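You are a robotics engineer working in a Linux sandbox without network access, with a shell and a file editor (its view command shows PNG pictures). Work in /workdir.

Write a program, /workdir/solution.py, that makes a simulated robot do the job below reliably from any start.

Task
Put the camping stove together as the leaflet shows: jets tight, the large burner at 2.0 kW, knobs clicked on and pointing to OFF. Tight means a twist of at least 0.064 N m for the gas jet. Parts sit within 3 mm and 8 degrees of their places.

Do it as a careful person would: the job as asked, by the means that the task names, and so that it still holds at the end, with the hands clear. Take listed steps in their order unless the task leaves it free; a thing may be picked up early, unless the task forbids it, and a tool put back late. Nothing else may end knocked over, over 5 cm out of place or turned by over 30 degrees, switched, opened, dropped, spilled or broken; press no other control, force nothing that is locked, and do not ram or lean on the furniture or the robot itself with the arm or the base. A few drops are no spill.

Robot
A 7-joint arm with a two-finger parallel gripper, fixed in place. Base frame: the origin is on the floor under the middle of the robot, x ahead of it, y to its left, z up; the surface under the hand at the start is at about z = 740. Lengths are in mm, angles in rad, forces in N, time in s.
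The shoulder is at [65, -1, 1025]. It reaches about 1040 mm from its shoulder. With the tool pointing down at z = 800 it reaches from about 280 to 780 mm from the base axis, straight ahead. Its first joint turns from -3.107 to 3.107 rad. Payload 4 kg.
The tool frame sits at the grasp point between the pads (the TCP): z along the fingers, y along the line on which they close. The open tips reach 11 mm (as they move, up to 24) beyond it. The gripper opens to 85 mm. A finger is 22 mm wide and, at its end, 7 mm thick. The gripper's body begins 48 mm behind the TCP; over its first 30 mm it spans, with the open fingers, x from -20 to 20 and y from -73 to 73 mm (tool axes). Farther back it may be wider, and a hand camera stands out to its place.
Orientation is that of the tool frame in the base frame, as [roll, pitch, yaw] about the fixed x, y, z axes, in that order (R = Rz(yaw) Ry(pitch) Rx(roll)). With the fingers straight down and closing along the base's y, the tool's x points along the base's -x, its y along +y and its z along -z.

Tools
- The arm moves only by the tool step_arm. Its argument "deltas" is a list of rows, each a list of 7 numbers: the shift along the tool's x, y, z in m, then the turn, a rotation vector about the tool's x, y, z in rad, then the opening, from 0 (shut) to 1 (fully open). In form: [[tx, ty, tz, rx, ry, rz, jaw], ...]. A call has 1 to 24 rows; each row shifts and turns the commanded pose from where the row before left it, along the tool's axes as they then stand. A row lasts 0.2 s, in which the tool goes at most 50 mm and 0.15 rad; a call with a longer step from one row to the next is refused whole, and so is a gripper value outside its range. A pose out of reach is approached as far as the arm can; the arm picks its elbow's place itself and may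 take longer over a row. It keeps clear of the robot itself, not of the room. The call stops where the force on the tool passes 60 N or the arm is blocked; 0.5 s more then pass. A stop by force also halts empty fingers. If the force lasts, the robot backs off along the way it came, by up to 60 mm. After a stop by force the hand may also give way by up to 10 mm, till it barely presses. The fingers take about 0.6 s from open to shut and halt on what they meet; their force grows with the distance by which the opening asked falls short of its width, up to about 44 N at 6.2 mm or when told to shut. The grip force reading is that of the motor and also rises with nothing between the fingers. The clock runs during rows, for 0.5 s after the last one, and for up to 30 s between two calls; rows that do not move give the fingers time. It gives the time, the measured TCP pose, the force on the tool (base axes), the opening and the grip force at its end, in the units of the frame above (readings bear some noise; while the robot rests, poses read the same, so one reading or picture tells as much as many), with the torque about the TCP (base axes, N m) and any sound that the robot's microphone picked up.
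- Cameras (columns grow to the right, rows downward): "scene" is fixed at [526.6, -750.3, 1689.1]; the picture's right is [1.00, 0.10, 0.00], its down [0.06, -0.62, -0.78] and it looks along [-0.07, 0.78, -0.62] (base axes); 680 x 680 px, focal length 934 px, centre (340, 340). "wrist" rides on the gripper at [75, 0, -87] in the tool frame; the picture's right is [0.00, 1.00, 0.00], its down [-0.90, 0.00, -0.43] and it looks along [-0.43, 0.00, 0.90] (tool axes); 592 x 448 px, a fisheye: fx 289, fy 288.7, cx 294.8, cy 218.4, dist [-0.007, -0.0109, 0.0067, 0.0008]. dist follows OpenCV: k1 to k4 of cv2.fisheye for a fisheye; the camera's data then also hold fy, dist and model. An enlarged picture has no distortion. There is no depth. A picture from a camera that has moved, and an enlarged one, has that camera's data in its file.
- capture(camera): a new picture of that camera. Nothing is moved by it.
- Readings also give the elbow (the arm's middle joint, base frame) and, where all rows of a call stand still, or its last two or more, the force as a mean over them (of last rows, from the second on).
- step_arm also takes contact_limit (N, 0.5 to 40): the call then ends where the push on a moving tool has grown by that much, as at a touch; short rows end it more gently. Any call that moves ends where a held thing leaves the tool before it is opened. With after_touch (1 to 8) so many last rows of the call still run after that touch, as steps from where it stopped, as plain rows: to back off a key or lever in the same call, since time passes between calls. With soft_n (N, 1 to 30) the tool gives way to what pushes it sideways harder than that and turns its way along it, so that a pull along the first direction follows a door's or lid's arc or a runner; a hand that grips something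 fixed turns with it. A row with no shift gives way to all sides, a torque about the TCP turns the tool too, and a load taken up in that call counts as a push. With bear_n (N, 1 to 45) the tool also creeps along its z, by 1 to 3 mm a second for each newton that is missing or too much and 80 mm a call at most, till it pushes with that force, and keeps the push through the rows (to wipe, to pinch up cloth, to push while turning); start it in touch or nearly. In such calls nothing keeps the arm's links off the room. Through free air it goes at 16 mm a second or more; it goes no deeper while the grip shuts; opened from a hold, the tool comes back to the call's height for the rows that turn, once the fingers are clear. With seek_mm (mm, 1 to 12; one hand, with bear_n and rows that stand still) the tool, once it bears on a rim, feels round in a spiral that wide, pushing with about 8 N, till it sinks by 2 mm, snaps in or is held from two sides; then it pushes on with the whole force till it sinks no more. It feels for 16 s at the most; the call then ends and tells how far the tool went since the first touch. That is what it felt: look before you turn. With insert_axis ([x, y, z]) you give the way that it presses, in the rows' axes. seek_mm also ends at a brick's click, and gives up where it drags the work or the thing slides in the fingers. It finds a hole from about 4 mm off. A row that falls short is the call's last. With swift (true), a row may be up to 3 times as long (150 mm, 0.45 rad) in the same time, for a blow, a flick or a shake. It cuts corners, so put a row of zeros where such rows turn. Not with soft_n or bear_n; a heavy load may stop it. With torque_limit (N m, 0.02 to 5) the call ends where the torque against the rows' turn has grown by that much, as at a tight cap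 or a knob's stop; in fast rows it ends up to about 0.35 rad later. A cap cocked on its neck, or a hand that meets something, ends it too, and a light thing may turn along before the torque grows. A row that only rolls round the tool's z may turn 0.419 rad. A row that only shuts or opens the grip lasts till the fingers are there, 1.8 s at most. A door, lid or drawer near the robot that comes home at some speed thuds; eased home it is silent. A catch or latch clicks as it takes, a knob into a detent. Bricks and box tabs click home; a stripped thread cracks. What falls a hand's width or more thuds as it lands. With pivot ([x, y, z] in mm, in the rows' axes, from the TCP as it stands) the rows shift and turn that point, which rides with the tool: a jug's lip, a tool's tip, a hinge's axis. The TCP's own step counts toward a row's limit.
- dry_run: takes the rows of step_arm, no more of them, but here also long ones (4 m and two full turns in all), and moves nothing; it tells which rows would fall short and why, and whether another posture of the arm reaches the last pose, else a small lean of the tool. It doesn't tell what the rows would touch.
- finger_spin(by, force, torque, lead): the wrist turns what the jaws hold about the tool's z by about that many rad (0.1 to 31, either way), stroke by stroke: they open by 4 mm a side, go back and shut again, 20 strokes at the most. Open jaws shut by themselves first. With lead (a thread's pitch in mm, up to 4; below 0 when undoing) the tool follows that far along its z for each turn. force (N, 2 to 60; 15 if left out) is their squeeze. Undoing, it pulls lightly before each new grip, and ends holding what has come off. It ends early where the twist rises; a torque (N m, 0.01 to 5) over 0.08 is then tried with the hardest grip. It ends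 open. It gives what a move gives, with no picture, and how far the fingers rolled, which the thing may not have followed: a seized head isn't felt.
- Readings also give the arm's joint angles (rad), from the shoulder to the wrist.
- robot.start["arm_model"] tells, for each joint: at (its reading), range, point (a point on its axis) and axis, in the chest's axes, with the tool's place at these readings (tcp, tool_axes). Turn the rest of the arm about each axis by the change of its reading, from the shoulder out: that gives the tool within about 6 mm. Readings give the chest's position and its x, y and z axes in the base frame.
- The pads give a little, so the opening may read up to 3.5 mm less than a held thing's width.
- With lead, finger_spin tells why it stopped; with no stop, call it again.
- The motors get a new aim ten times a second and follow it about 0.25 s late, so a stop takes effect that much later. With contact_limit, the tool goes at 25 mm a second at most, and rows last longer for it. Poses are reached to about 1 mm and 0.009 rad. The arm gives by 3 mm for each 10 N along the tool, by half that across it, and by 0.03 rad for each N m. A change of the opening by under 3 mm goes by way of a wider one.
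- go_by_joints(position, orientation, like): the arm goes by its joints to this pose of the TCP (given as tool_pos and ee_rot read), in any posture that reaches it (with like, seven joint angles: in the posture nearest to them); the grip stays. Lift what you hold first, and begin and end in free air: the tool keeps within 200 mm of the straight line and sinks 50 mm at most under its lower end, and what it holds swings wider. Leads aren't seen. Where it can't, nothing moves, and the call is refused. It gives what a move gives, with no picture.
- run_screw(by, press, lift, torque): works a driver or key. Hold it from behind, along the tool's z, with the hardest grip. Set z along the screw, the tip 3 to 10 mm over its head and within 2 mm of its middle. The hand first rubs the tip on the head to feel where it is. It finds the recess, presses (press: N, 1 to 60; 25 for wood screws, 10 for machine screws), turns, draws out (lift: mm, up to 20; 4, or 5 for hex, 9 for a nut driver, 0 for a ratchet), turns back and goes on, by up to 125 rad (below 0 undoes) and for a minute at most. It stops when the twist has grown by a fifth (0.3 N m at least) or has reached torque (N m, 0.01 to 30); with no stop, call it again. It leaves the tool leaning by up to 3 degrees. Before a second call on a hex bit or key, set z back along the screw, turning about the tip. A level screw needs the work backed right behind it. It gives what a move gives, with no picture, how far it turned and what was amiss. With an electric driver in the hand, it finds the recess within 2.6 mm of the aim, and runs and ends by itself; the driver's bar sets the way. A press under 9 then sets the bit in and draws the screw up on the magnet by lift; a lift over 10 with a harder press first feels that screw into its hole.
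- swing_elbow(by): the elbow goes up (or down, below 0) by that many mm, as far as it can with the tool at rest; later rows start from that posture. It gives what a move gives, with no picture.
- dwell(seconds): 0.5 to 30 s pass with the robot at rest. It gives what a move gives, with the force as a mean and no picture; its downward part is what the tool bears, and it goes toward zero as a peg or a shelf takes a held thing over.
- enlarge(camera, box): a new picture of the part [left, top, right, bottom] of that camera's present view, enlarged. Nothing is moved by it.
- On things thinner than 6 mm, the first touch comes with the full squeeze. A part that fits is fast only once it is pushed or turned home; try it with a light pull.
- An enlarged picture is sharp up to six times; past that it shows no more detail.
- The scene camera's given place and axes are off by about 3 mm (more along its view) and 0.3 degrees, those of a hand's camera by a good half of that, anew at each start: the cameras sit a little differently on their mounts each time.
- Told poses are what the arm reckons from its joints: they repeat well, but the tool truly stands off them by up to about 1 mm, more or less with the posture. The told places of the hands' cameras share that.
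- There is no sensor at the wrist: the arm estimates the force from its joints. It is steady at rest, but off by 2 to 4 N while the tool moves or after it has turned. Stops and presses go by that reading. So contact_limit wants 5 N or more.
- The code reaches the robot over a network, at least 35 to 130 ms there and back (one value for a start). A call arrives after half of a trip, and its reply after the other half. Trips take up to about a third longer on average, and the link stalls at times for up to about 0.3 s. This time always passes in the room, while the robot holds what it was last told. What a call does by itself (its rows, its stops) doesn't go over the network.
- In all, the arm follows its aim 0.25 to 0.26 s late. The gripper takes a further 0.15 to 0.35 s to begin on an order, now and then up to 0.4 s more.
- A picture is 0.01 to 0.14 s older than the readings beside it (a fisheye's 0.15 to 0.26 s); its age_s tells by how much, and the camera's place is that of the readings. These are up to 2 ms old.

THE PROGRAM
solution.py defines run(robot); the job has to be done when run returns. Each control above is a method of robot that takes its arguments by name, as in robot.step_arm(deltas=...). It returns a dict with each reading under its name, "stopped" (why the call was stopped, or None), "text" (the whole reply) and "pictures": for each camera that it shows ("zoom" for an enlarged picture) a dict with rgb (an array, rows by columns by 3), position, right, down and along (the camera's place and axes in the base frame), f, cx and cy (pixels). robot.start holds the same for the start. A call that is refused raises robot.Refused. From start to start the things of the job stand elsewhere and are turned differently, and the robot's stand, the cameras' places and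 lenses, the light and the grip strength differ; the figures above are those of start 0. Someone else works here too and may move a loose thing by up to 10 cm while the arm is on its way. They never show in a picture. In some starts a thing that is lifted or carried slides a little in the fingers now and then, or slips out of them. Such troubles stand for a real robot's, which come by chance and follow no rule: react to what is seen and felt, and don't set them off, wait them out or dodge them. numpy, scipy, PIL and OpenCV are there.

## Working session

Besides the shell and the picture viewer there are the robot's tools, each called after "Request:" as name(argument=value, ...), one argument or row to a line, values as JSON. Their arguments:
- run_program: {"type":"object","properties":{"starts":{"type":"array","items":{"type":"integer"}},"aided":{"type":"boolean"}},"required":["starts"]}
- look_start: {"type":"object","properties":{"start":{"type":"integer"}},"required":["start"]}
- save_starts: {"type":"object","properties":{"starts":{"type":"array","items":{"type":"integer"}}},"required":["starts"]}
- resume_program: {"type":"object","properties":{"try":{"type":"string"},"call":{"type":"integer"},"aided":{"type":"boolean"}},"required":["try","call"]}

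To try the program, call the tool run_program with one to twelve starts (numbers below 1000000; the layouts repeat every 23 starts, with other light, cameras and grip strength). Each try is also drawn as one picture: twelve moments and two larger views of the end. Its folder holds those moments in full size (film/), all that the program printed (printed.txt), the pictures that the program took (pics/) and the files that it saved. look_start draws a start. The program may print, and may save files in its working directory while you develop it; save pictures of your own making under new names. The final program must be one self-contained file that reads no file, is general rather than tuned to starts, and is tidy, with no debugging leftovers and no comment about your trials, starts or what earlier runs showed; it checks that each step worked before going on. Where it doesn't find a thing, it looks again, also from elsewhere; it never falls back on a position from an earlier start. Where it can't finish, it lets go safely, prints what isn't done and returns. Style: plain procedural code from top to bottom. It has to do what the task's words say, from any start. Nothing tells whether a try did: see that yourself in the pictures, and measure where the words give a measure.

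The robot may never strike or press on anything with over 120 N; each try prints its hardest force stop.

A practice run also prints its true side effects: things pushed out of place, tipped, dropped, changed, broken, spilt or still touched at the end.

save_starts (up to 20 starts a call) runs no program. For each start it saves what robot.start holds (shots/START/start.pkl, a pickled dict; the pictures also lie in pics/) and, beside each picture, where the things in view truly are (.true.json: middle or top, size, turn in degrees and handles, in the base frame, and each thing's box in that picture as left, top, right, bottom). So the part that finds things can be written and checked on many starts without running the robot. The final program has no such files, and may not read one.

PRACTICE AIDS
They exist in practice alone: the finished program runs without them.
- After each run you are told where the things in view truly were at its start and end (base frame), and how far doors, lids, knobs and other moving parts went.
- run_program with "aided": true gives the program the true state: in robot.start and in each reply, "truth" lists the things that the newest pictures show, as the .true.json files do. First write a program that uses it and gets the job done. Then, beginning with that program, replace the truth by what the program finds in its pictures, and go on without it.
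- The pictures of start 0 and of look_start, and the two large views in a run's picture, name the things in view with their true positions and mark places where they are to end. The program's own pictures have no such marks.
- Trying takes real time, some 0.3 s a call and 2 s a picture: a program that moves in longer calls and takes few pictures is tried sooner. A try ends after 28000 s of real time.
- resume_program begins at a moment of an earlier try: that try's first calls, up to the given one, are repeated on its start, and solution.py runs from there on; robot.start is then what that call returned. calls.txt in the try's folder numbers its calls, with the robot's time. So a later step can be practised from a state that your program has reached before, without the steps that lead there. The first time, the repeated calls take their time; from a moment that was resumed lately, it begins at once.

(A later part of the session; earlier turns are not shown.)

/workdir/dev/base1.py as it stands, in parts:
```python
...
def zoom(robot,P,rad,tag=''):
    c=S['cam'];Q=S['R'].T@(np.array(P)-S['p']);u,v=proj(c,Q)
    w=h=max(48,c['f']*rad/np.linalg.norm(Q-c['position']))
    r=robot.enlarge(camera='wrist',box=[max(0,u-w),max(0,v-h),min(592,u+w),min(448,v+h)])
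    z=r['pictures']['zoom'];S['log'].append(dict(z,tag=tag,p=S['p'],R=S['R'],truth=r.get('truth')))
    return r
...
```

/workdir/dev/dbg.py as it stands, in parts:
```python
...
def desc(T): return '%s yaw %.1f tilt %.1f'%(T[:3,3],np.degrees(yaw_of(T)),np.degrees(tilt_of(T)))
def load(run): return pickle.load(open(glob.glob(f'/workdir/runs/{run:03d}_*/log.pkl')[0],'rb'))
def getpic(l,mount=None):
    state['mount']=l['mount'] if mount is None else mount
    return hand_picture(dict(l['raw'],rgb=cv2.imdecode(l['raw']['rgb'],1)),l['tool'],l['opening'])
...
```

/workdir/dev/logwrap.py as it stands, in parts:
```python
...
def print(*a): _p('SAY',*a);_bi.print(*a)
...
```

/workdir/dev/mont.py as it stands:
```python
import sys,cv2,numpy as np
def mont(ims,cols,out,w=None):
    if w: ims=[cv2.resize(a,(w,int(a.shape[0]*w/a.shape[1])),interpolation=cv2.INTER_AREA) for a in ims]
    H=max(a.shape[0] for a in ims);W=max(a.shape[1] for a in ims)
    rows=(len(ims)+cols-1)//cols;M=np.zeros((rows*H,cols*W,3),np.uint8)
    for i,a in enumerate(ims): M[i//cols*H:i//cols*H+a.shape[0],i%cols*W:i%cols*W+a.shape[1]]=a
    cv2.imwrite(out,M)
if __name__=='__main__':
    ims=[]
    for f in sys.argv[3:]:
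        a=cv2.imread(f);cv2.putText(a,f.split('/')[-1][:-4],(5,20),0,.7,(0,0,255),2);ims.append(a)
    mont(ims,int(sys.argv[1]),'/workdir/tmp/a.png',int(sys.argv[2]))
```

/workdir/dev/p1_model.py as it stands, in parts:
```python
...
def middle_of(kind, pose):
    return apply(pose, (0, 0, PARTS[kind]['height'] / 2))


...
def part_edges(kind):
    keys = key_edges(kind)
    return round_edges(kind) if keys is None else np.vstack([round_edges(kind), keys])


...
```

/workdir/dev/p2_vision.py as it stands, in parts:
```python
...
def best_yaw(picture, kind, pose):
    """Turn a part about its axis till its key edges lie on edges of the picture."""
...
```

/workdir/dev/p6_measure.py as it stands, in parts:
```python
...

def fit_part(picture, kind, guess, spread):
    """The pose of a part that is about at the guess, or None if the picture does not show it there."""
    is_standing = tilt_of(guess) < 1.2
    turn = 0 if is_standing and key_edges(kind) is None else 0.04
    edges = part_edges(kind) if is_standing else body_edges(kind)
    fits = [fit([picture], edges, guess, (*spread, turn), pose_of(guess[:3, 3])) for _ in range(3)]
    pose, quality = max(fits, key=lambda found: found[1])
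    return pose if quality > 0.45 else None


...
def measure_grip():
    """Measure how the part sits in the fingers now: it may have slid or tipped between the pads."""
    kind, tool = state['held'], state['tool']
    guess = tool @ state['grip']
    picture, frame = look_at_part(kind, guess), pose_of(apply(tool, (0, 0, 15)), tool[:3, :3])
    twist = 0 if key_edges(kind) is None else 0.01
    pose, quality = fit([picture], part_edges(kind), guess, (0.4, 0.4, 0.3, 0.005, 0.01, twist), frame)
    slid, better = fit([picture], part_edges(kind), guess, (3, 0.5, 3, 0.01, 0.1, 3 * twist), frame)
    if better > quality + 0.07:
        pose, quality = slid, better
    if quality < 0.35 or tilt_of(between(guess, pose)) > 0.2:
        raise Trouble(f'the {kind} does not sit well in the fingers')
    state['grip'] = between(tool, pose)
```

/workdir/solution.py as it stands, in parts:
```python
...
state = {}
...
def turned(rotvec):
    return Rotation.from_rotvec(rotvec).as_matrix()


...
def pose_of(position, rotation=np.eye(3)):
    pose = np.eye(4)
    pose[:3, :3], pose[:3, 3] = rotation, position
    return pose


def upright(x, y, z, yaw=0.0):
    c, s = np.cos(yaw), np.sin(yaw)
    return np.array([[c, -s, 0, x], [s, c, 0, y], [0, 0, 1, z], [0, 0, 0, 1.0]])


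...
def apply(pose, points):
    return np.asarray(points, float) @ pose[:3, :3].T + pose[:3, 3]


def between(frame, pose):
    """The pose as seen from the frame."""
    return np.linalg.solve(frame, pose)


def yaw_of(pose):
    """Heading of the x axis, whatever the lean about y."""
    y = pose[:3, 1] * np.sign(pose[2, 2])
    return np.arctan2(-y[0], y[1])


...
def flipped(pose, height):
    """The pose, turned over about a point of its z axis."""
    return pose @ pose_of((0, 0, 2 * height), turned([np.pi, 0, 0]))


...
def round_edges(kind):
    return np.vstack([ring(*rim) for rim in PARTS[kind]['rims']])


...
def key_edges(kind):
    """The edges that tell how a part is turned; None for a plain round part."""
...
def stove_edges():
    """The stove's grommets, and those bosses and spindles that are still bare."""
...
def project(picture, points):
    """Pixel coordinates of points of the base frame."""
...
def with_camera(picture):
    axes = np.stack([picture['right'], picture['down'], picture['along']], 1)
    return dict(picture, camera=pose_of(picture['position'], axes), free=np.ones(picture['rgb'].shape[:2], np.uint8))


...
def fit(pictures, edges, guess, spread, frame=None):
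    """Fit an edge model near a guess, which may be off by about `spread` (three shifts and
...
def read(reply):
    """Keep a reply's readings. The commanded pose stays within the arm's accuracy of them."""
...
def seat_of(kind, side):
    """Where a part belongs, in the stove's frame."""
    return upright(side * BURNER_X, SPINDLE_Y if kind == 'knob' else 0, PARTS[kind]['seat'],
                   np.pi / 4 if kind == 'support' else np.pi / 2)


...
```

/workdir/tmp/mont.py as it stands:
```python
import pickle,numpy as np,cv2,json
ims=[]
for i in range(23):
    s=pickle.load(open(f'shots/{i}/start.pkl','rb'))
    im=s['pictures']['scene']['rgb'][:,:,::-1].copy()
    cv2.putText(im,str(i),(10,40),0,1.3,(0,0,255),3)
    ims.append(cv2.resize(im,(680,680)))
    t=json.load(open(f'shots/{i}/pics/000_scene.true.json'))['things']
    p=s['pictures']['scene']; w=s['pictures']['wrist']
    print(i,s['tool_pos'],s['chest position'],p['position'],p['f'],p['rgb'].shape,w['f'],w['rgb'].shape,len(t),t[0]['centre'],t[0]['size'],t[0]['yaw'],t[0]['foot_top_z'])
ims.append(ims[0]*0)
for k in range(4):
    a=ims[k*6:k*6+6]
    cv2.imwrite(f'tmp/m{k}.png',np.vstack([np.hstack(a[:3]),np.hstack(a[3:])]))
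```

View /workdir/tmp/a.png

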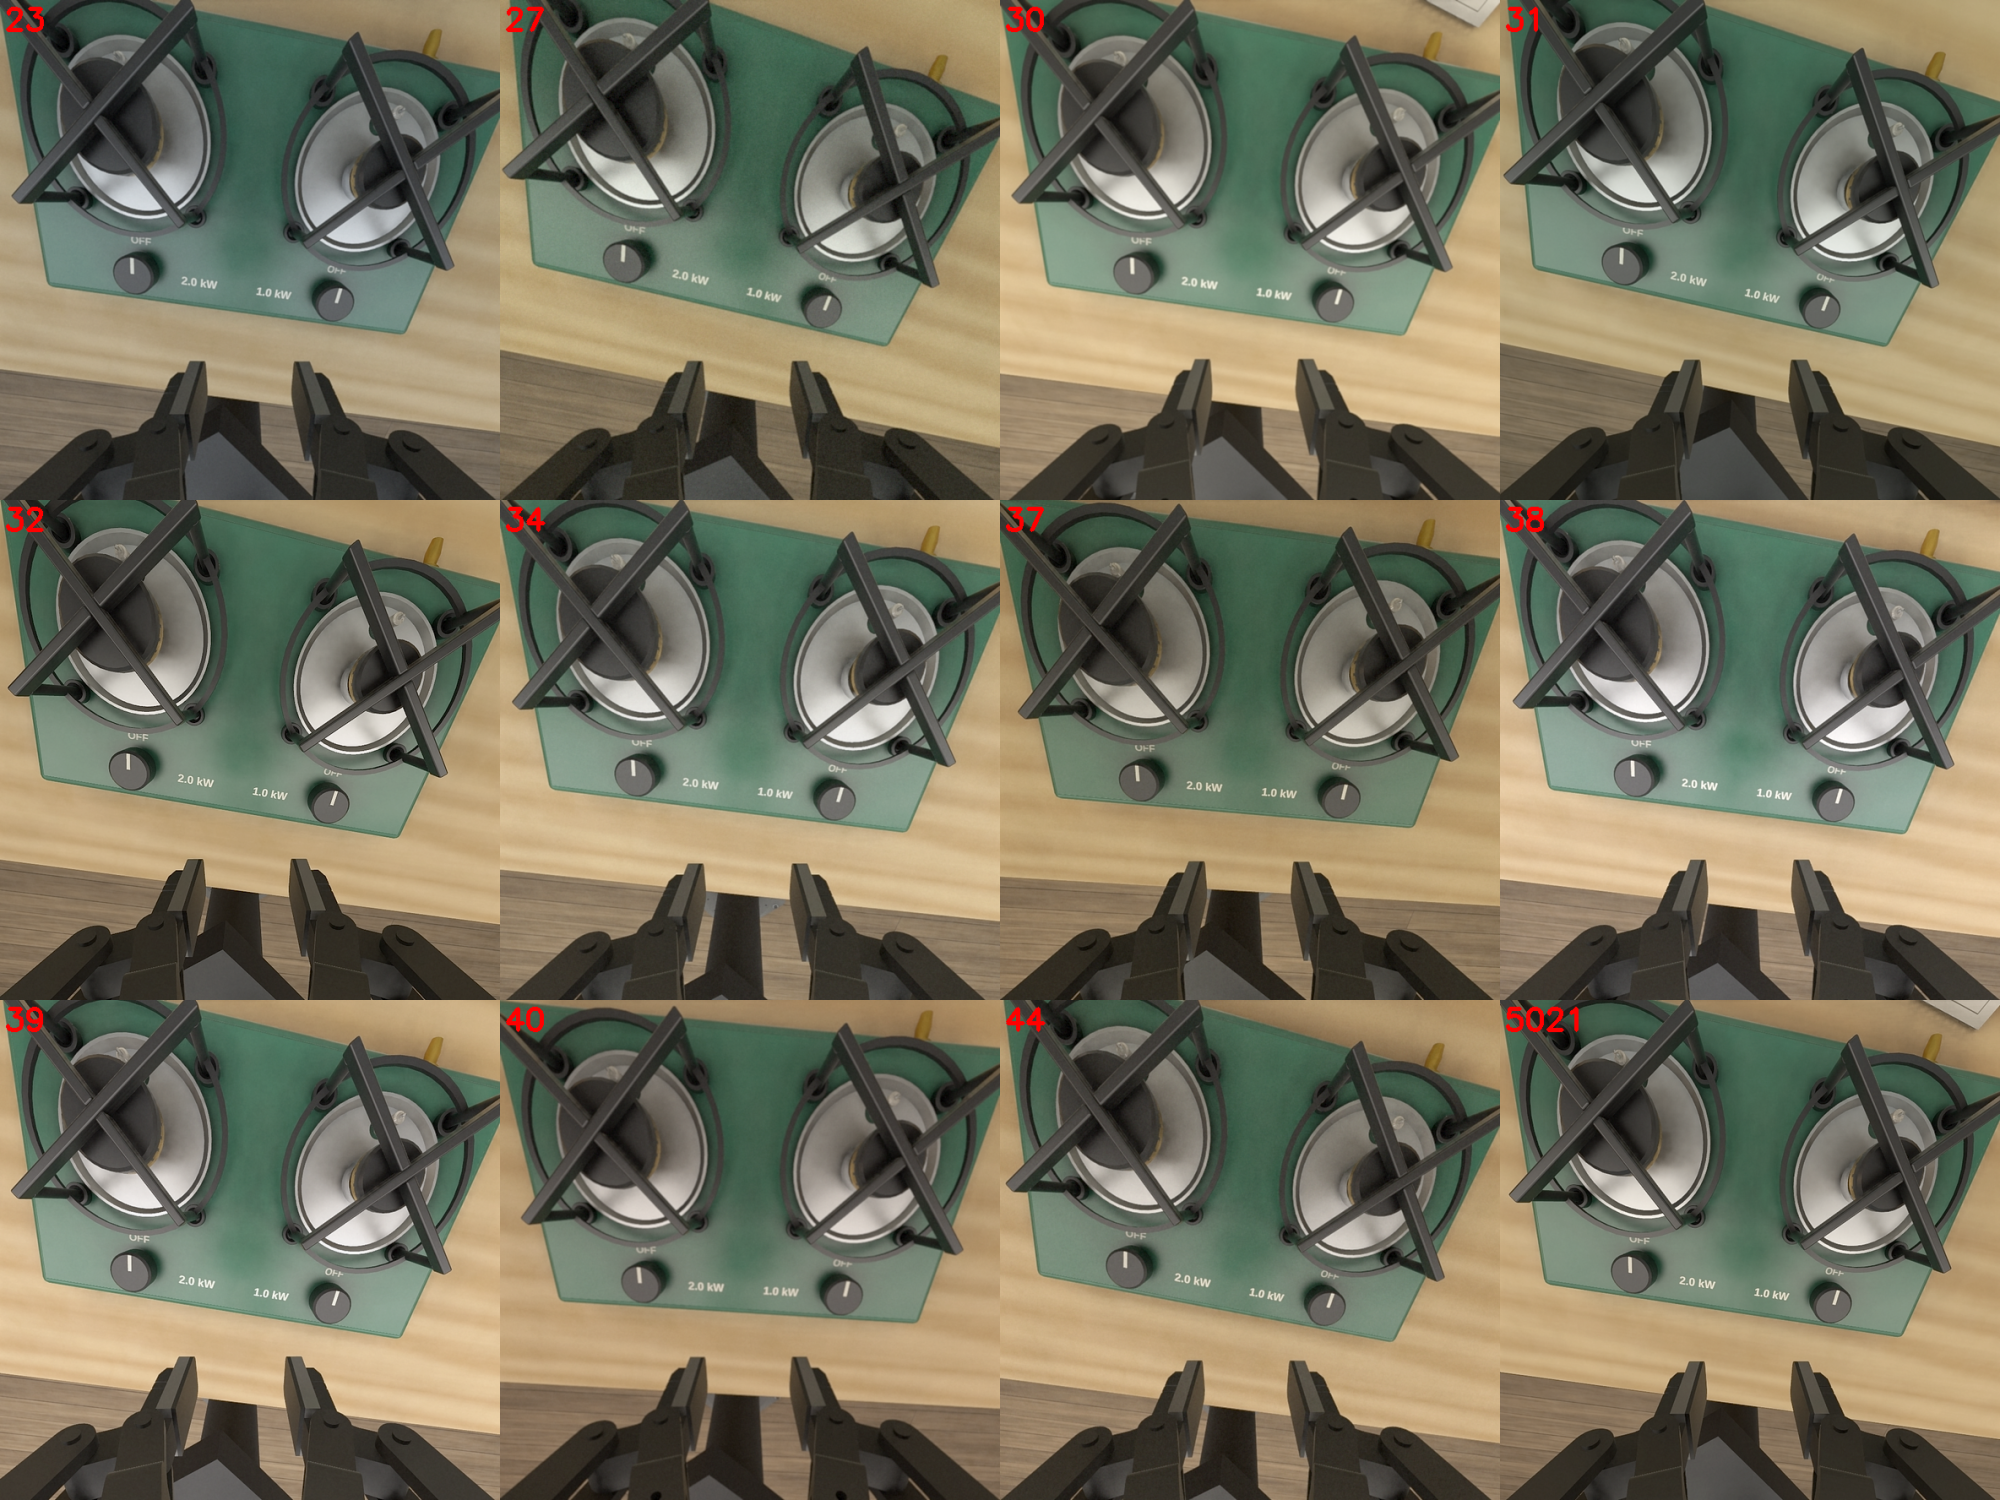

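```bash
cd /workdir; cp solution.py dev/old/final_run020.py; cat > tmp/y1.py <<'E'
exec(open('dev/dbg.py').read())
s,x,y,yaw=map(int,sys.argv[1:5])
stove0=upright(x,y,794,np.radians(yaw))@upright(0,15,0)
state.update(stove=stove0,fitted={('tray',-1):0,('tray',1):0})
calls=[l.split() for l in open(f'runs/020_start{s}/calls.txt')]
times=[c[1] for c in calls if c[-1]=='enlarge']
for f,t in zip(sorted(glob.glob(f'runs/020_start{s}/pics/*zoom.png')),times):
    if float(t)<340: continue
    j=json.load(open(f[:-3]+'json')); j['rgb']=cv2.imread(f)[:,:,::-1].copy()
    p=with_camera(j)
    out=[]
    st=None
    for side in (-1,1):
        seat=stove0@seat_of('tray',side)
        uv=project(p,apply(seat,(36,0,1)))
        if not (10<uv[0]<p['rgb'].shape[1]-10 and 10<uv[1]<p['rgb'].shape[0]-10): continue
        if st is None: st,q=fit([p],stove_edges(),stove0,(3,3,2,0.003,0.003,0.008))
        T,q1=fit([p],round_edges('tray'),st@seat_of('tray',side),(1,1,.5,0,0,0))
        T2,q2=fit([p],key_edges('tray'),T,(0.05,0.05,0.05,0,0,.06))
        e=between(st@seat_of('tray',side),T2)
        out.append(f"side {side} q {q:.2f} {q1:.2f} {q2:.2f} d {e[:3,3]} yaw {np.degrees(yaw_of(e)):.1f}")
    if out: print(f[-12:],t,' | '.join(out),flush=True)
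E
(python3 tmp/y1.py 23 390 450 -44 > tmp/y23.txt &  python3 tmp/y1.py 31 344 471 -44 > tmp/y31.txt & python3 tmp/y1.py 32 407 484 -46 > tmp/y32.txt; wait); tail -n 40 tmp/y23.txt tmp/y31.txt tmp/y32.txt | grep -e "side -1" -e "==>" | cut -c1-90
```

```text
==> tmp/y23.txt <==
115_zoom.png 340.1 side -1 q 0.46 0.06 0.08 d [ 1.13 -0.96  0.01] yaw -4.6
122_zoom.png 351.0 side -1 q 0.62 0.81 0.84 d [ 0.49  0.22 -0.39] yaw 4.7
163_zoom.png 418.2 side -1 q 0.59 0.84 0.78 d [ 0.54  0.2  -0.39] yaw 4.6
208_zoom.png 489.8 side -1 q 0.59 0.73 0.81 d [ 0.52  0.19 -0.35] yaw 4.6
250_zoom.png 564.6 side -1 q 0.46 0.41 1.00 d [ 0.58  0.27 -0.41] yaw 4.7
292_zoom.png 632.4 side -1 q 0.42 0.44 0.84 d [ 0.63  0.1  -0.29] yaw 4.4 | side 1 q 0.42 
293_zoom.png 633.0 side -1 q 0.51 0.44 0.81 d [ 0.63  0.1  -0.25] yaw 4.4 | side 1 q 0.51 
298_zoom.png 641.3 side -1 q 0.56 0.43 0.81 d [ 0.65  0.08 -0.57] yaw 4.4
312_zoom.png 665.4 side -1 q 0.40 0.31 0.65 d [0.53 0.43 0.6 ] yaw 3.3 | side 1 q 0.40 0.4
313_zoom.png 666.0 side -1 q 0.48 0.41 0.76 d [0.27 0.73 0.43] yaw 2.9 | side 1 q 0.48 0.4
375_zoom.png 770.4 side -1 q 0.49 0.43 0.11 d [ 0.75  0.43 -0.64] yaw -7.0 | side 1 q 0.49
404_zoom.png 844.9 side -1 q 0.43 0.42 0.11 d [ 0.75  0.42 -0.52] yaw -7.6 | side 1 q 0.43
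408_zoom.png 850.5 side -1 q 0.31 0.46 0.22 d [ 0.69  0.21 -0.63] yaw 4.4
410_zoom.png 853.1 side -1 q 0.28 0.39 0.32 d [0.12 0.2  1.54] yaw 4.3
==> tmp/y31.txt <==
121_zoom.png 343.7 side -1 q 0.59 0.80 0.78 d [ 0.15  0.01 -0.37] yaw -2.9
151_zoom.png 393.7 side -1 q 0.75 0.83 0.81 d [ 0.36  0.2  -0.49] yaw -2.4 | side 1 q 0.75
168_zoom.png 416.2 side -1 q 0.63 0.85 0.81 d [ 0.2  -0.08 -0.38] yaw -3.1
208_zoom.png 478.4 side -1 q 0.61 0.65 0.78 d [ 0.14 -0.11 -0.4 ] yaw -3.1
253_zoom.png 555.3 side -1 q 0.56 0.40 1.00 d [ 0.2  -0.1  -0.51] yaw -3.0
258_zoom.png 562.3 side -1 q 0.76 0.37 0.73 d [ 0.41 -0.04 -0.1 ] yaw -3.0
295_zoom.png 624.2 side -1 q 0.52 0.41 0.35 d [ 0.33 -0.09 -0.44] yaw -3.0
296_zoom.png 624.8 side -1 q 0.56 0.41 0.49 d [ 0.31 -0.07 -0.42] yaw -3.0
301_zoom.png 632.1 side -1 q 0.44 0.43 0.76 d [ 0.25 -0.16 -0.43] yaw -3.0
362_zoom.png 734.0 side -1 q 0.43 0.44 0.22 d [ 0.32  0.15 -0.53] yaw -2.5 | side 1 q 0.43
366_zoom.png 739.7 side -1 q 0.33 0.47 0.30 d [ 0.29 -0.01 -0.53] yaw -2.8
368_zoom.png 742.3 side -1 q 0.31 0.39 0.41 d [ 0.19 -0.18  2.47] yaw -3.0
==> tmp/y32.txt <==
125_zoom.png 358.7 side -1 q 0.28 0.06 0.14 d [-1.48  0.22  0.08] yaw 4.7
126_zoom.png 359.6 side -1 q 0.44 0.04 0.11 d [-1.16 -0.08  0.03] yaw 6.0
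132_zoom.png 371.0 side -1 q 0.76 0.82 0.78 d [ 0.53  0.41 -0.3 ] yaw 3.5
168_zoom.png 431.9 side -1 q 0.60 0.85 0.78 d [ 0.5   0.27 -0.43] yaw 3.3
211_zoom.png 505.9 side -1 q 0.59 0.68 0.81 d [ 0.51  0.27 -0.47] yaw 3.3
253_zoom.png 576.9 side -1 q 0.49 0.40 0.95 d [ 0.61  0.27 -0.67] yaw 3.3
294_zoom.png 646.7 side -1 q 0.78 0.50 0.38 d [ 0.75  0.57 -0.49] yaw 3.4 | side 1 q 0.78 
299_zoom.png 657.5 side -1 q 0.79 0.32 0.86 d [0.53 0.07 0.4 ] yaw 3.4
312_zoom.png 711.5 side -1 q 0.54 0.41 0.49 d [ 0.75  0.34 -0.49] yaw 3.2
313_zoom.png 712.2 side -1 q 0.55 0.41 0.46 d [ 0.73  0.35 -0.53] yaw 3.2
318_zoom.png 719.7 side -1 q 0.38 0.37 0.57 d [ 0.68  0.3  -0.5 ] yaw 3.3
334_zoom.png 745.9 side -1 q 0.69 0.42 0.14 d [ 0.83  0.54 -0.66] yaw 3.7 | side 1 q 0.69 
407_zoom.png 905.4 side -1 q 0.46 0.44 0.19 d [ 0.8   0.6  -0.61] yaw 3.8 | side 1 q 0.46 
411_zoom.png 911.5 side -1 q 0.32 0.46 0.38 d [ 0.71  0.32 -0.39] yaw 3.3
413_zoom.png 914.4 side -1 q 0.29 0.38 0.49 d [0.24 0.29 1.35] yaw 3.2
```

```bash
cd /workdir && ls runs/020_start23/pics | grep png | sed -n 24,34p | tr '\n' ' '; echo; python3 - <<'E'
import glob,cv2,sys,numpy as np
sys.path.insert(0,'dev')
from mont import mont
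ims=[]
for s,n in ((23,122),(31,121),(32,132)):
    fs=sorted(glob.glob(f'runs/020_start{s}/pics/*zoom.png'))
    i=fs.index(f'runs/020_start{s}/pics/{n}_zoom.png')
    for f in fs[i-5:i+1]:
        a=cv2.imread(f);cv2.putText(a,f'{s} '+f[-12:-9],(5,35),0,1.2,(0,0,255),3); ims.append(a)
mont(ims,6,'tmp/a.png',330)
E
```

```text
080_zoom.png 081_zoom.png 100_zoom.png 102_wrist.png 103_zoom.png 106_zoom.png 110_zoom.png 114_zoom.png 115_zoom.png 122_zoom.png 125_wrist.png 
```

View /workdir/tmp/a.png

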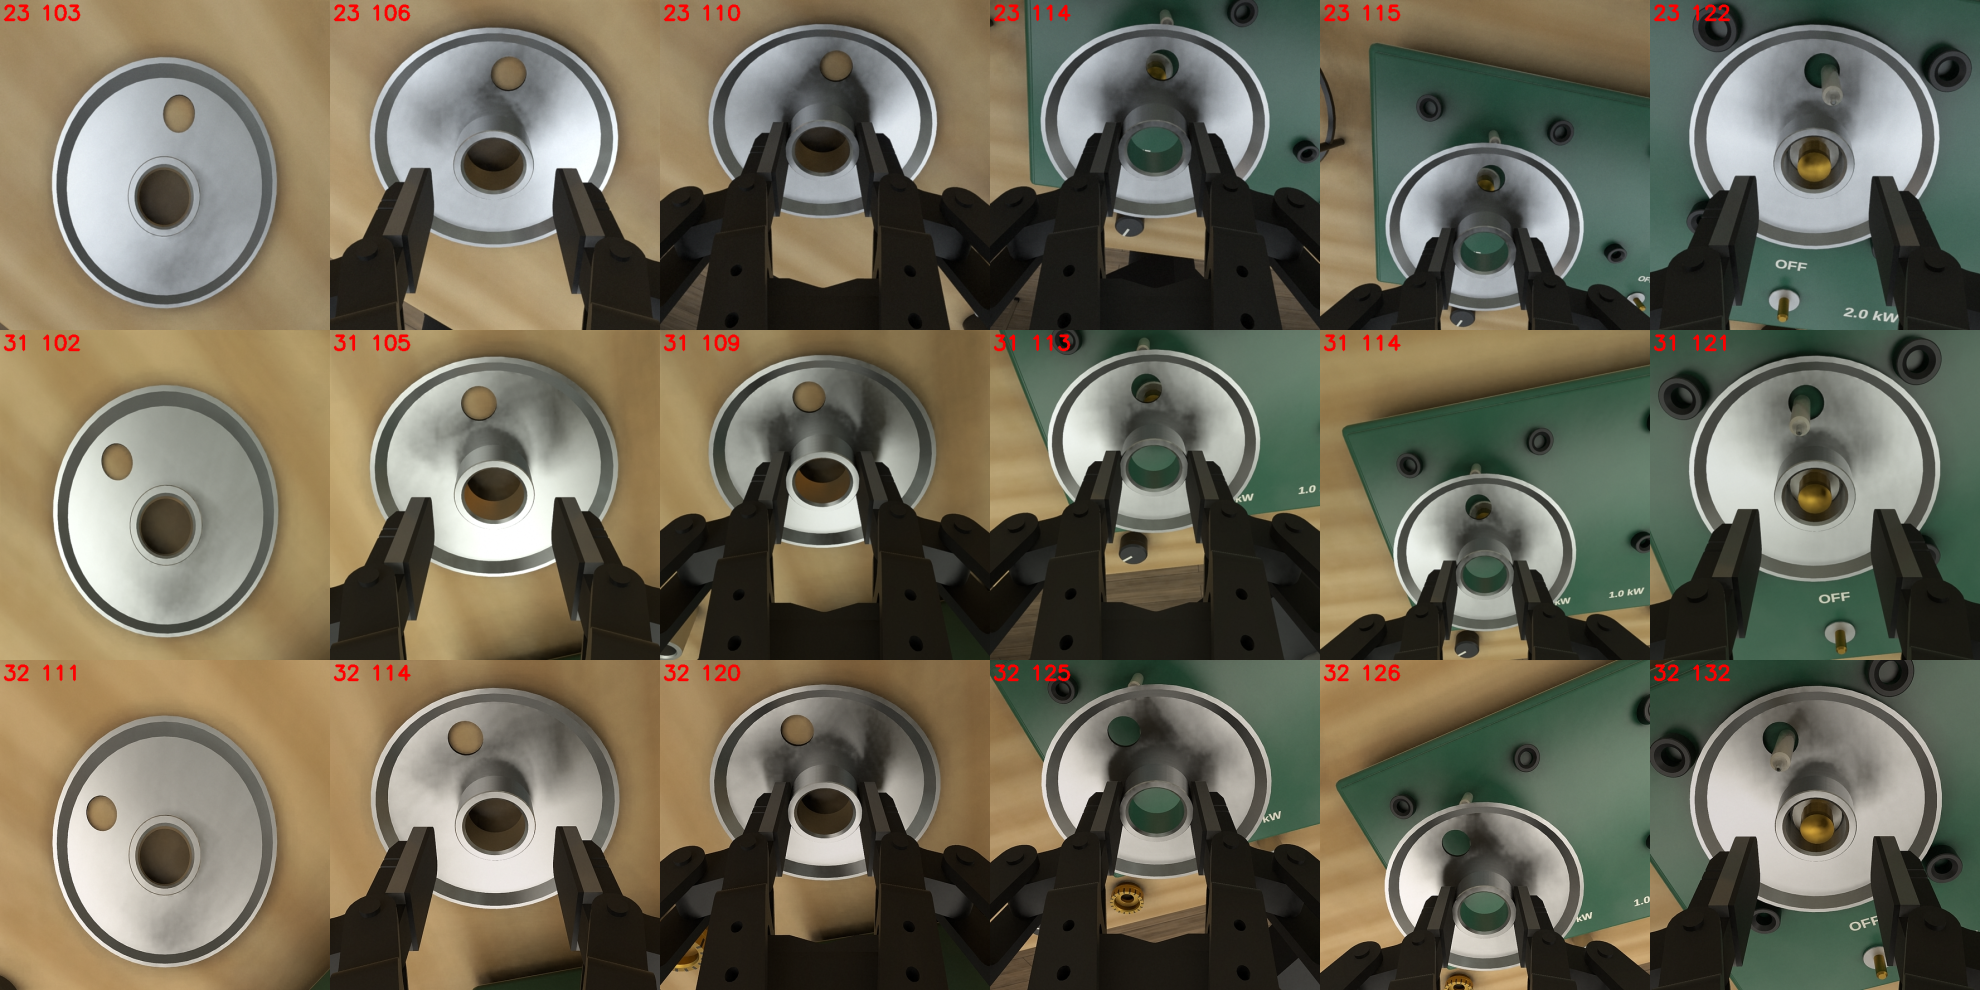

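```bash
cd /workdir && cat > tmp/y2.py <<'E'
exec(open('dev/dbg.py').read())
state.update(stove=upright(4000,0,794))
def pic(s,n):
    f=f'runs/020_start{s}/pics/{n}_zoom.png'
    j=json.load(open(f[:-3]+'json')); j['rgb']=cv2.imread(f)[:,:,::-1].copy()
    return with_camera(j)
for s,a,b,g in ((23,110,114,(74,555)),(31,109,113,(93,648)),(32,120,125,(157,639))):
    p,q=pic(s,a),pic(s,b)
    T,q1=fit([p],round_edges('tray'),upright(*g,740),(3,3,2,0.01,0.01,0))
    T=best_yaw(p,'tray',T); T,q1=fit([p],part_edges('tray'),T,(.5,.5,.5,.005,.005,.03))
    guess=q['camera']@between(p['camera'],T)
    n,qn=fit([q],part_edges('tray'),guess,(.4,.4,.3,.005,.01,.01))
    w,qw=fit([q],part_edges('tray'),guess,(3,3,3,.05,.05,.03))
    k,qk=fit([q],key_edges('tray'),w if qw>qn+.07 else n,(0,0,0,0,0,.06))
    print(s,'%.2f'%q1,'narrow %.2f'%qn,desc(between(guess,n)),'| wide %.2f'%qw,desc(between(guess,w)),'| key %.2f'%qk,desc(between(guess,k)))
E
python3 tmp/y2.py; cat dev/logwrap.py
```

```text
23 0.75 narrow 0.69 [ 0.12  0.03 -0.09] yaw -0.1 tilt 0.1 | wide 0.69 [ 0.12  0.03 -0.09] yaw -0.2 tilt 0.1 | key 0.81 [ 0.12  0.03 -0.09] yaw 4.5 tilt 0.1
31 0.72 narrow 0.11 [ 0.34 -0.08  0.09] yaw 0.0 tilt 0.8 | wide 0.75 [  0.12  -0.04 -10.22] yaw 0.2 tilt 0.2 | key 1.00 [  0.12  -0.04 -10.22] yaw -4.1 tilt 0.2
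32 0.73 narrow 0.73 [ 0.07 -0.05 -0.1 ] yaw 0.0 tilt 0.0 | wide 0.79 [ 0.05 -0.05 -0.11] yaw 3.8 tilt 0.0 | key 0.92 [ 0.07 -0.05 -0.1 ] yaw 3.8 tilt 0.0


# ---- development logging
import pickle as _pk, time as _tm, sys as _sys, builtins as _bi
_LOG=[];_OUT=open('dev.txt','w');_DEV=dict(drop=[],rng=None,j=np.zeros(7),elbow=9999)
def _p(*a): _bi.print(*a,file=_OUT,flush=True)
def print(*a): _p('SAY',*a);_bi.print(*a)
_hp=hand_picture
def hand_picture(raw,tool,opening):
    p=_hp(raw,tool,opening);p['n']=len(_LOG)
    _LOG.append(dict(raw={k:(cv2.imencode('.png',v)[1] if k=='rgb' else v) for k,v in raw.items()},tool=tool,opening=opening,tag=state.get('tag'),mount=state['mount'],fits=[],stove=state.get('stove'),fitted=dict(state['fitted']),loose=list(state['loose']),leaflet=state['leaflet'],truth=state.get('truth')))
    return p
def _d(T): return 'None' if T is None else '%.2f %.2f %.2f yaw %.1f tilt %.1f'%(*T[:3,3],np.degrees(yaw_of(T)),np.degrees(tilt_of(T)))
_fit=fit
def fit(pictures,edges,guess,spread,frame=None):
    T,q=_fit(pictures,edges,guess,spread,frame);f=_sys._getframe(1)
    while f.f_code.co_name in ('fit_part','measure_again','<listcomp>'): f=f.f_back
    who=f.f_code.co_name
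    if who=='fit_fallen': return T,q
    T0,q0=T,q
    if 'fit_part' in (_sys._getframe(1).f_code.co_name,_sys._getframe(2).f_code.co_name):
        _DEV.setdefault('three',[]).append((T,q))
        if len(_DEV['three'])<3: return T,q
        T,q=max(_DEV.pop('three'),key=lambda x:x[1])
    if 'n' in pictures[-1]:
        _LOG[pictures[-1]['n']]['fits'].append(dict(pics=[p['n'] for p in pictures],free=[np.packbits(p['free']) for p in pictures],edges=edges,guess=guess,spread=spread,frame=frame,T=T,q=q,who=who))
    _p('      fit',who,[p.get('n') for p in pictures],_d(T),'d',np.round(T[:3,3]-guess[:3,3],1),'q %.2f'%q)
    return T0,q0
_read=read
_STD={'text','clock','tool_pos','ee_rot','wrist_force','ft_torque','opening','gripper_force','joint angles','elbow',"joints allow a turn about the tool's z of",'chest position','chest axes','truth','pictures','mean force'}
def read(r):
    x=[l[:150] for l in r['text'].split('\n') if l.split(':')[0] not in _STD]
    x=[l.split(': the force on the tool changed')[0] for l in x]
    if x: _p('      t',r['clock'],r['tool_pos'],'F',r['wrist_force'],'o',r['opening'],x)
    _DEV['j']=np.maximum(_DEV['j'],np.abs(r['joint angles']));_DEV['elbow']=min(_DEV['elbow'],r['elbow'][2]);_DEV['clock']=r['clock']
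    return _read(r)
def _wrap(name,after=None,before=None):
    f=globals()[name]
    def g(*a,**k):
        if before: before(*a,**k)
        r=f(*a,**k)
        if after: after(r,*a,**k)
        return r
    globals()[name]=g
def _inst(kind,side):
    _p('==',kind,side);_DEV['j']=np.zeros(7);_DEV['elbow']=9999
    if (kind,side) not in _DEV: _DEV[kind,side]=1;_DEV['drop']=[1] if _DEV['rng'].random()<_DROP else []
_wrap('install',before=_inst,after=lambda r,*a:_p('   joints',_DEV['j'].round(1),_DEV['elbow'],_DEV['clock']))
def _plan(r,kind,*a): _p('   PLAN',None if r is None else [(polar(t)[3:].round(2).tolist(),wrist_joints(t).round(1).tolist()) for t in r],'direct' if len(a)==4 and a[3]<1 else 'OTHER')
_wrap('choose_grip',_plan);_wrap('choose_turn',_plan)
_wrap('sink_to',lambda r,g,s:s<2 and _p('   height %.1f'%(r-1.5),((g-state['tool'])@state['grip'])[:2,3].round(1)))
def _seated(r,kind,side):
    r=state['fitted'].get((kind,side));e=None if r is None else between(seat_of(kind,side),r)
    _p('   SEATED' if _sys._getframe(2).f_code.co_name=='install' else '   FINAL',kind,side,'[9 9 9]' if r is None else '%s tilt %.1f yaw %.1f'%(e[:3,3].round(2),np.degrees(tilt_of(e)),np.degrees(yaw_of(e))))
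_wrap('confirm_seat',_seated)
def _fallen(r,pics,kind,point):
    c=point if r is None else apply(r,(0,0,PARTS[kind]['height']/2))
    t={(o['name'],tuple(o['centre']),o['tilt']) for p in pics for o in _LOG[p['n']]['truth'] or [] if kind.split()[-1] in o['name']}
    t=sorted(t,key=lambda o:np.linalg.norm(c-o[1]))
    _LOG[pics[-1]['n']]['fallen']=dict(pics=[p['n'] for p in pics],kind=kind,point=point,T=r,truth=t)
    _p('FALLEN',pics[-1]['n'],None if r is None else (c.round().tolist(),round(np.degrees(tilt_of(r)))),'at',apply(np.linalg.inv(state['stove']),c).round().tolist(),'true',[o[1:] for o in t[:1 if r is not None else 2]])
_wrap('fit_fallen',_fallen)
_wrap('look_over_the_table',lambda r:_p('[(',[(round(float(s),2),k,p[:2].round().tolist()) for s,k,p in state['loose']],len(state['leaflet'])))
_go=go
def go(poses):
    if _DEV['drop'] and state['held'] and _sys._getframe(2).f_code.co_name=='carry':
        _DEV['drop'].pop();rng=_DEV['rng'];kind=state['held']
        z=np.array([p[2,3] for p in poses]);w=0.15+(z>z[0]+15);n=rng.choice(len(z),p=w/w.sum())
        follow(poses[:n+1])
        if z[n]>z[0]+15 and kind not in ('tray','support') and rng.random()<0.6:
            tip=state['aim']@pose_of((0,0,20))@pose_of((0,0,0),turned([0,rng.uniform(.2,.6),0]))@pose_of((0,0,-20))
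            follow(straight(state['aim'],raised(tip,15),10))
        state['held']=None;set_jaw(state['width']+8);_p('DROP',between(state['stove'],state['tool']@state['grip'])[:3,3].round())
        follow(straight(state['aim'],within_reach(raised(state['aim'],30)),10));set_jaw(0);state['held']=kind
        raise Trouble('test drop')
    _go(poses)
class _Robot:
    def __init__(s,r): s.r=r;s.start=r.start;s.Refused=r.Refused
    def __getattr__(s,n):
        def f(**k):
            try: r=getattr(s.r,n)(**k)
            except s.Refused as e: _p('REFUSED',n,e);raise
            if n=='go_by_joints': _p('untwist',state['joints'],r['joint angles'])
            if n in ('enlarge','capture'): state['truth']=r.get('truth')
            return r
        return f
_run=run
def run(robot):
    t=_tm.time();_DEV['rng']=np.random.default_rng(int(robot.start['pictures']['scene']['rgb'].sum())+_SEED)
    try: _run(_Robot(robot))
    finally:
        _pk.dump(_LOG,open('log.pkl','wb'));_p('real time',round(_tm.time()-t))
```

```bash
cd /workdir && sed -i "s/if who=='fit_fallen': return T,q/if who in ('settle','fit_turn'): return T,q/" dev/logwrap.py && cat > tmp/y3.py <<'E'
exec(open('dev/dbg.py').read())
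from multiprocessing import Pool
cv2.setNumThreads(1)
def one(f):
    L=pickle.load(open(f,'rb'));out=[]
    for i,l in enumerate(L):
        fs=[x for x in l['fits'] if x['who'] in ('measure_grip','confirm_seat','pick','find_standing') and len(x['pics'])==1]
        if not fs: continue
        kind=[k for k in ('tray','knob','support') if part_edges(k).shape==fs[-1]['edges'].shape and np.allclose(part_edges(k),fs[-1]['edges'],atol=.3)]
        if not kind: continue
        kind=kind[0];x=fs[-1]
        if x['who']=='measure_grip' and not fs[1]['q']>fs[0]['q']+.07: x=fs[0]
        state.update(stove=l['stove']);p=getpic(l)
        (a,qa),(b,qb)=[fit([p],key_edges(kind),x['T'],(0,0,0,0,0,s)) for s in (0,0.08)]
        tr=[o for o in l['truth'] or [] if kind in o['name']]
        e=''
        if tr:
            o=min(tr,key=lambda o:np.linalg.norm(middle_of(kind,a)-o['centre']));P=90 if kind=='support' else 360
            e=[round((np.degrees(yaw_of(T))-(45 if kind=='support' else 90)-o['yaw']+P/2)%P-P/2,1) for T in (a,b)]
        out.append((f.split('/')[1],i,kind,x['who'],round(x['q'],2),round(qa,2),round(qb,2),round(float(np.degrees(yaw_of(between(a,b)))),1),list(map(float,e))))
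    return out
R=sum(Pool(6).map(one,sorted(glob.glob('runs/01[4-9]_*/log.pkl'))),[])
pickle.dump(R,open('tmp/y3.pkl','wb'))
print(len(R))
for k in ('tray','knob','support'):
    for w in ('find_standing','pick','measure_grip','confirm_seat'):
        r=[x for x in R if x[2]==k and x[3]==w]
        if r: print(k,w,len(r),np.percentile([x[6] for x in r],[0,5,50]))
for r in R:
    if abs(r[7])>1.2 and r[4]>.35 and r[6]>.3: print(*r)
E
python3 - <<'E'
import pickle,glob
L=pickle.load(open(glob.glob('/workdir/runs/019_start3/log.pkl')[0],'rb'))
print([l['truth'] for l in L if l['truth']][3][1])
E
nproc; OMP_NUM_THREADS=1 timeout 550 python3 tmp/y3.py
```

```text
{'name': 'drip tray', 'centre': [131.0, 584.0, 749.0], 'size': [108.0, 108.0, 18.0], 'yaw': 16.0, 'tilt': 0, 'foot_top_z': [740.0, 758.0]}
2
1255
tray find_standing 84 [0.11 1.   1.  ]
tray pick 194 [0.   0.84 1.  ]
tray measure_grip 68 [0.49 0.76 0.92]
tray confirm_seat 67 [0.62 0.77 0.81]
knob find_standing 85 [0.   0.04 0.87]
knob pick 171 [0.   0.85 0.87]
knob measure_grip 60 [0.87 0.87 0.87]
knob confirm_seat 104 [0.87 0.87 0.87]
support find_standing 75 [0.13 0.6  0.69]
support pick 177 [0.27 0.61 0.77]
support measure_grip 62 [0.64 0.69 0.82]
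support confirm_seat 108 [0.61 0.67 0.76]
016_start16 111 support find_standing 0.84 0.7 0.74 1.4 [-1.2, 0.2]
016_start9 27 tray measure_grip 0.83 0.08 0.81 4.7 [-3.9, 0.7]
016_start9 141 support find_standing 0.81 0.62 0.64 -1.3 [0.1, -1.2]
017_start19 92 support find_standing 0.82 0.65 0.66 -1.3 []
017_start24 91 support find_standing 0.84 0.7 0.72 1.3 []
017_start26 80 support find_standing 0.85 0.71 0.71 -1.4 []
018_start9 259 support find_standing 0.84 0.7 0.66 -1.3 [0.6, -0.7]
019_start15 103 support find_standing 0.81 0.62 0.68 1.3 [-0.2, 1.1]
```

```bash
cd /workdir && python3 - <<'E'
def sub(f,a,b):
    s=open(f).read(); assert s.count(a)==1,(f,a,s.count(a)); open(f,'w').write(s.replace(a,b))
f='dev/p6_measure.py'
sub(f,'''def fit_part(picture, kind, guess, spread):
''','''def fit_turn(picture, kind, pose):
    """Correct a part's turn about its axis by its key edges, which weigh little in a fit of the whole."""
    keys = key_edges(kind)
    if keys is None:
        return pose
    (_, quality), (other, better) = (fit([picture], keys, pose, (0, 0, 0, 0, 0, turn)) for turn in (0, 0.08))
    return other if better > max(quality + 0.15, 0.45) else pose


def fit_part(picture, kind, guess, spread):
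''')
sub(f,"    return pose if quality > 0.45 else None\n","    return fit_turn(picture, kind, pose) if quality > 0.45 else None\n")
sub(f,"    state['grip'] = between(tool, pose)\n","    state['grip'] = between(tool, fit_turn(picture, kind, pose))\n")
sub(f,"it may have slid or tipped between the pads","it may have slid, tipped or turned between the pads")
E
cat dev/p[0-9]_*.py > solution.py; awk 'length>120' solution.py; md5sum solution.py
cat > tmp/y4.py <<'E'
exec(open('tmp/y2.py').read().split('for s,a,b,g')[0])
for s,a,b,g in ((23,110,114,(74,555)),(31,109,113,(93,648)),(32,120,125,(157,639))):
    p,q=pic(s,a),pic(s,b)
    T,q1=fit([p],round_edges('tray'),upright(*g,740),(3,3,2,0.01,0.01,0))
    T=fit_part(p,'tray',best_yaw(p,'tray',T),(.5,.5,.5,.005,.005))
    guess=q['camera']@between(p['camera'],T)
    w,qw=fit([q],part_edges('tray'),guess,(3,3,3,.05,.05,.003))
    t=time.time()
    print(s,[round(np.degrees(yaw_of(between(guess,fit_turn(q,'tray',w@upright(0,0,0,np.radians(d)))))).item(),1) for d in (0,-6,6)],time.time()-t)
# nothing of the key edges in view: upside down, lying, masked, out of the picture
for k in ('tray','knob','support','tube'):
    for G in (flipped(T,9),T@pose_of((0,0,0),turned([1.57,0,0])),T@upright(900,0,0)):
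        assert np.allclose(fit_turn(p,k,G),G)
    assert np.allclose(fit_turn(dict(p,free=p['free']*0),k,T),T)
print('ok')
E
python3 -W error::RuntimeWarning tmp/y4.py
```

```text
8d0b6a310895bdbb444b6a2d76260f2f  solution.py
23 [4.5, 4.5, 4.5] 0.6212167739868164
31 [-4.1, -4.1, -4.1] 0.8636982440948486
32 [3.8, 3.8, 3.8] 0.46732568740844727
ok
```

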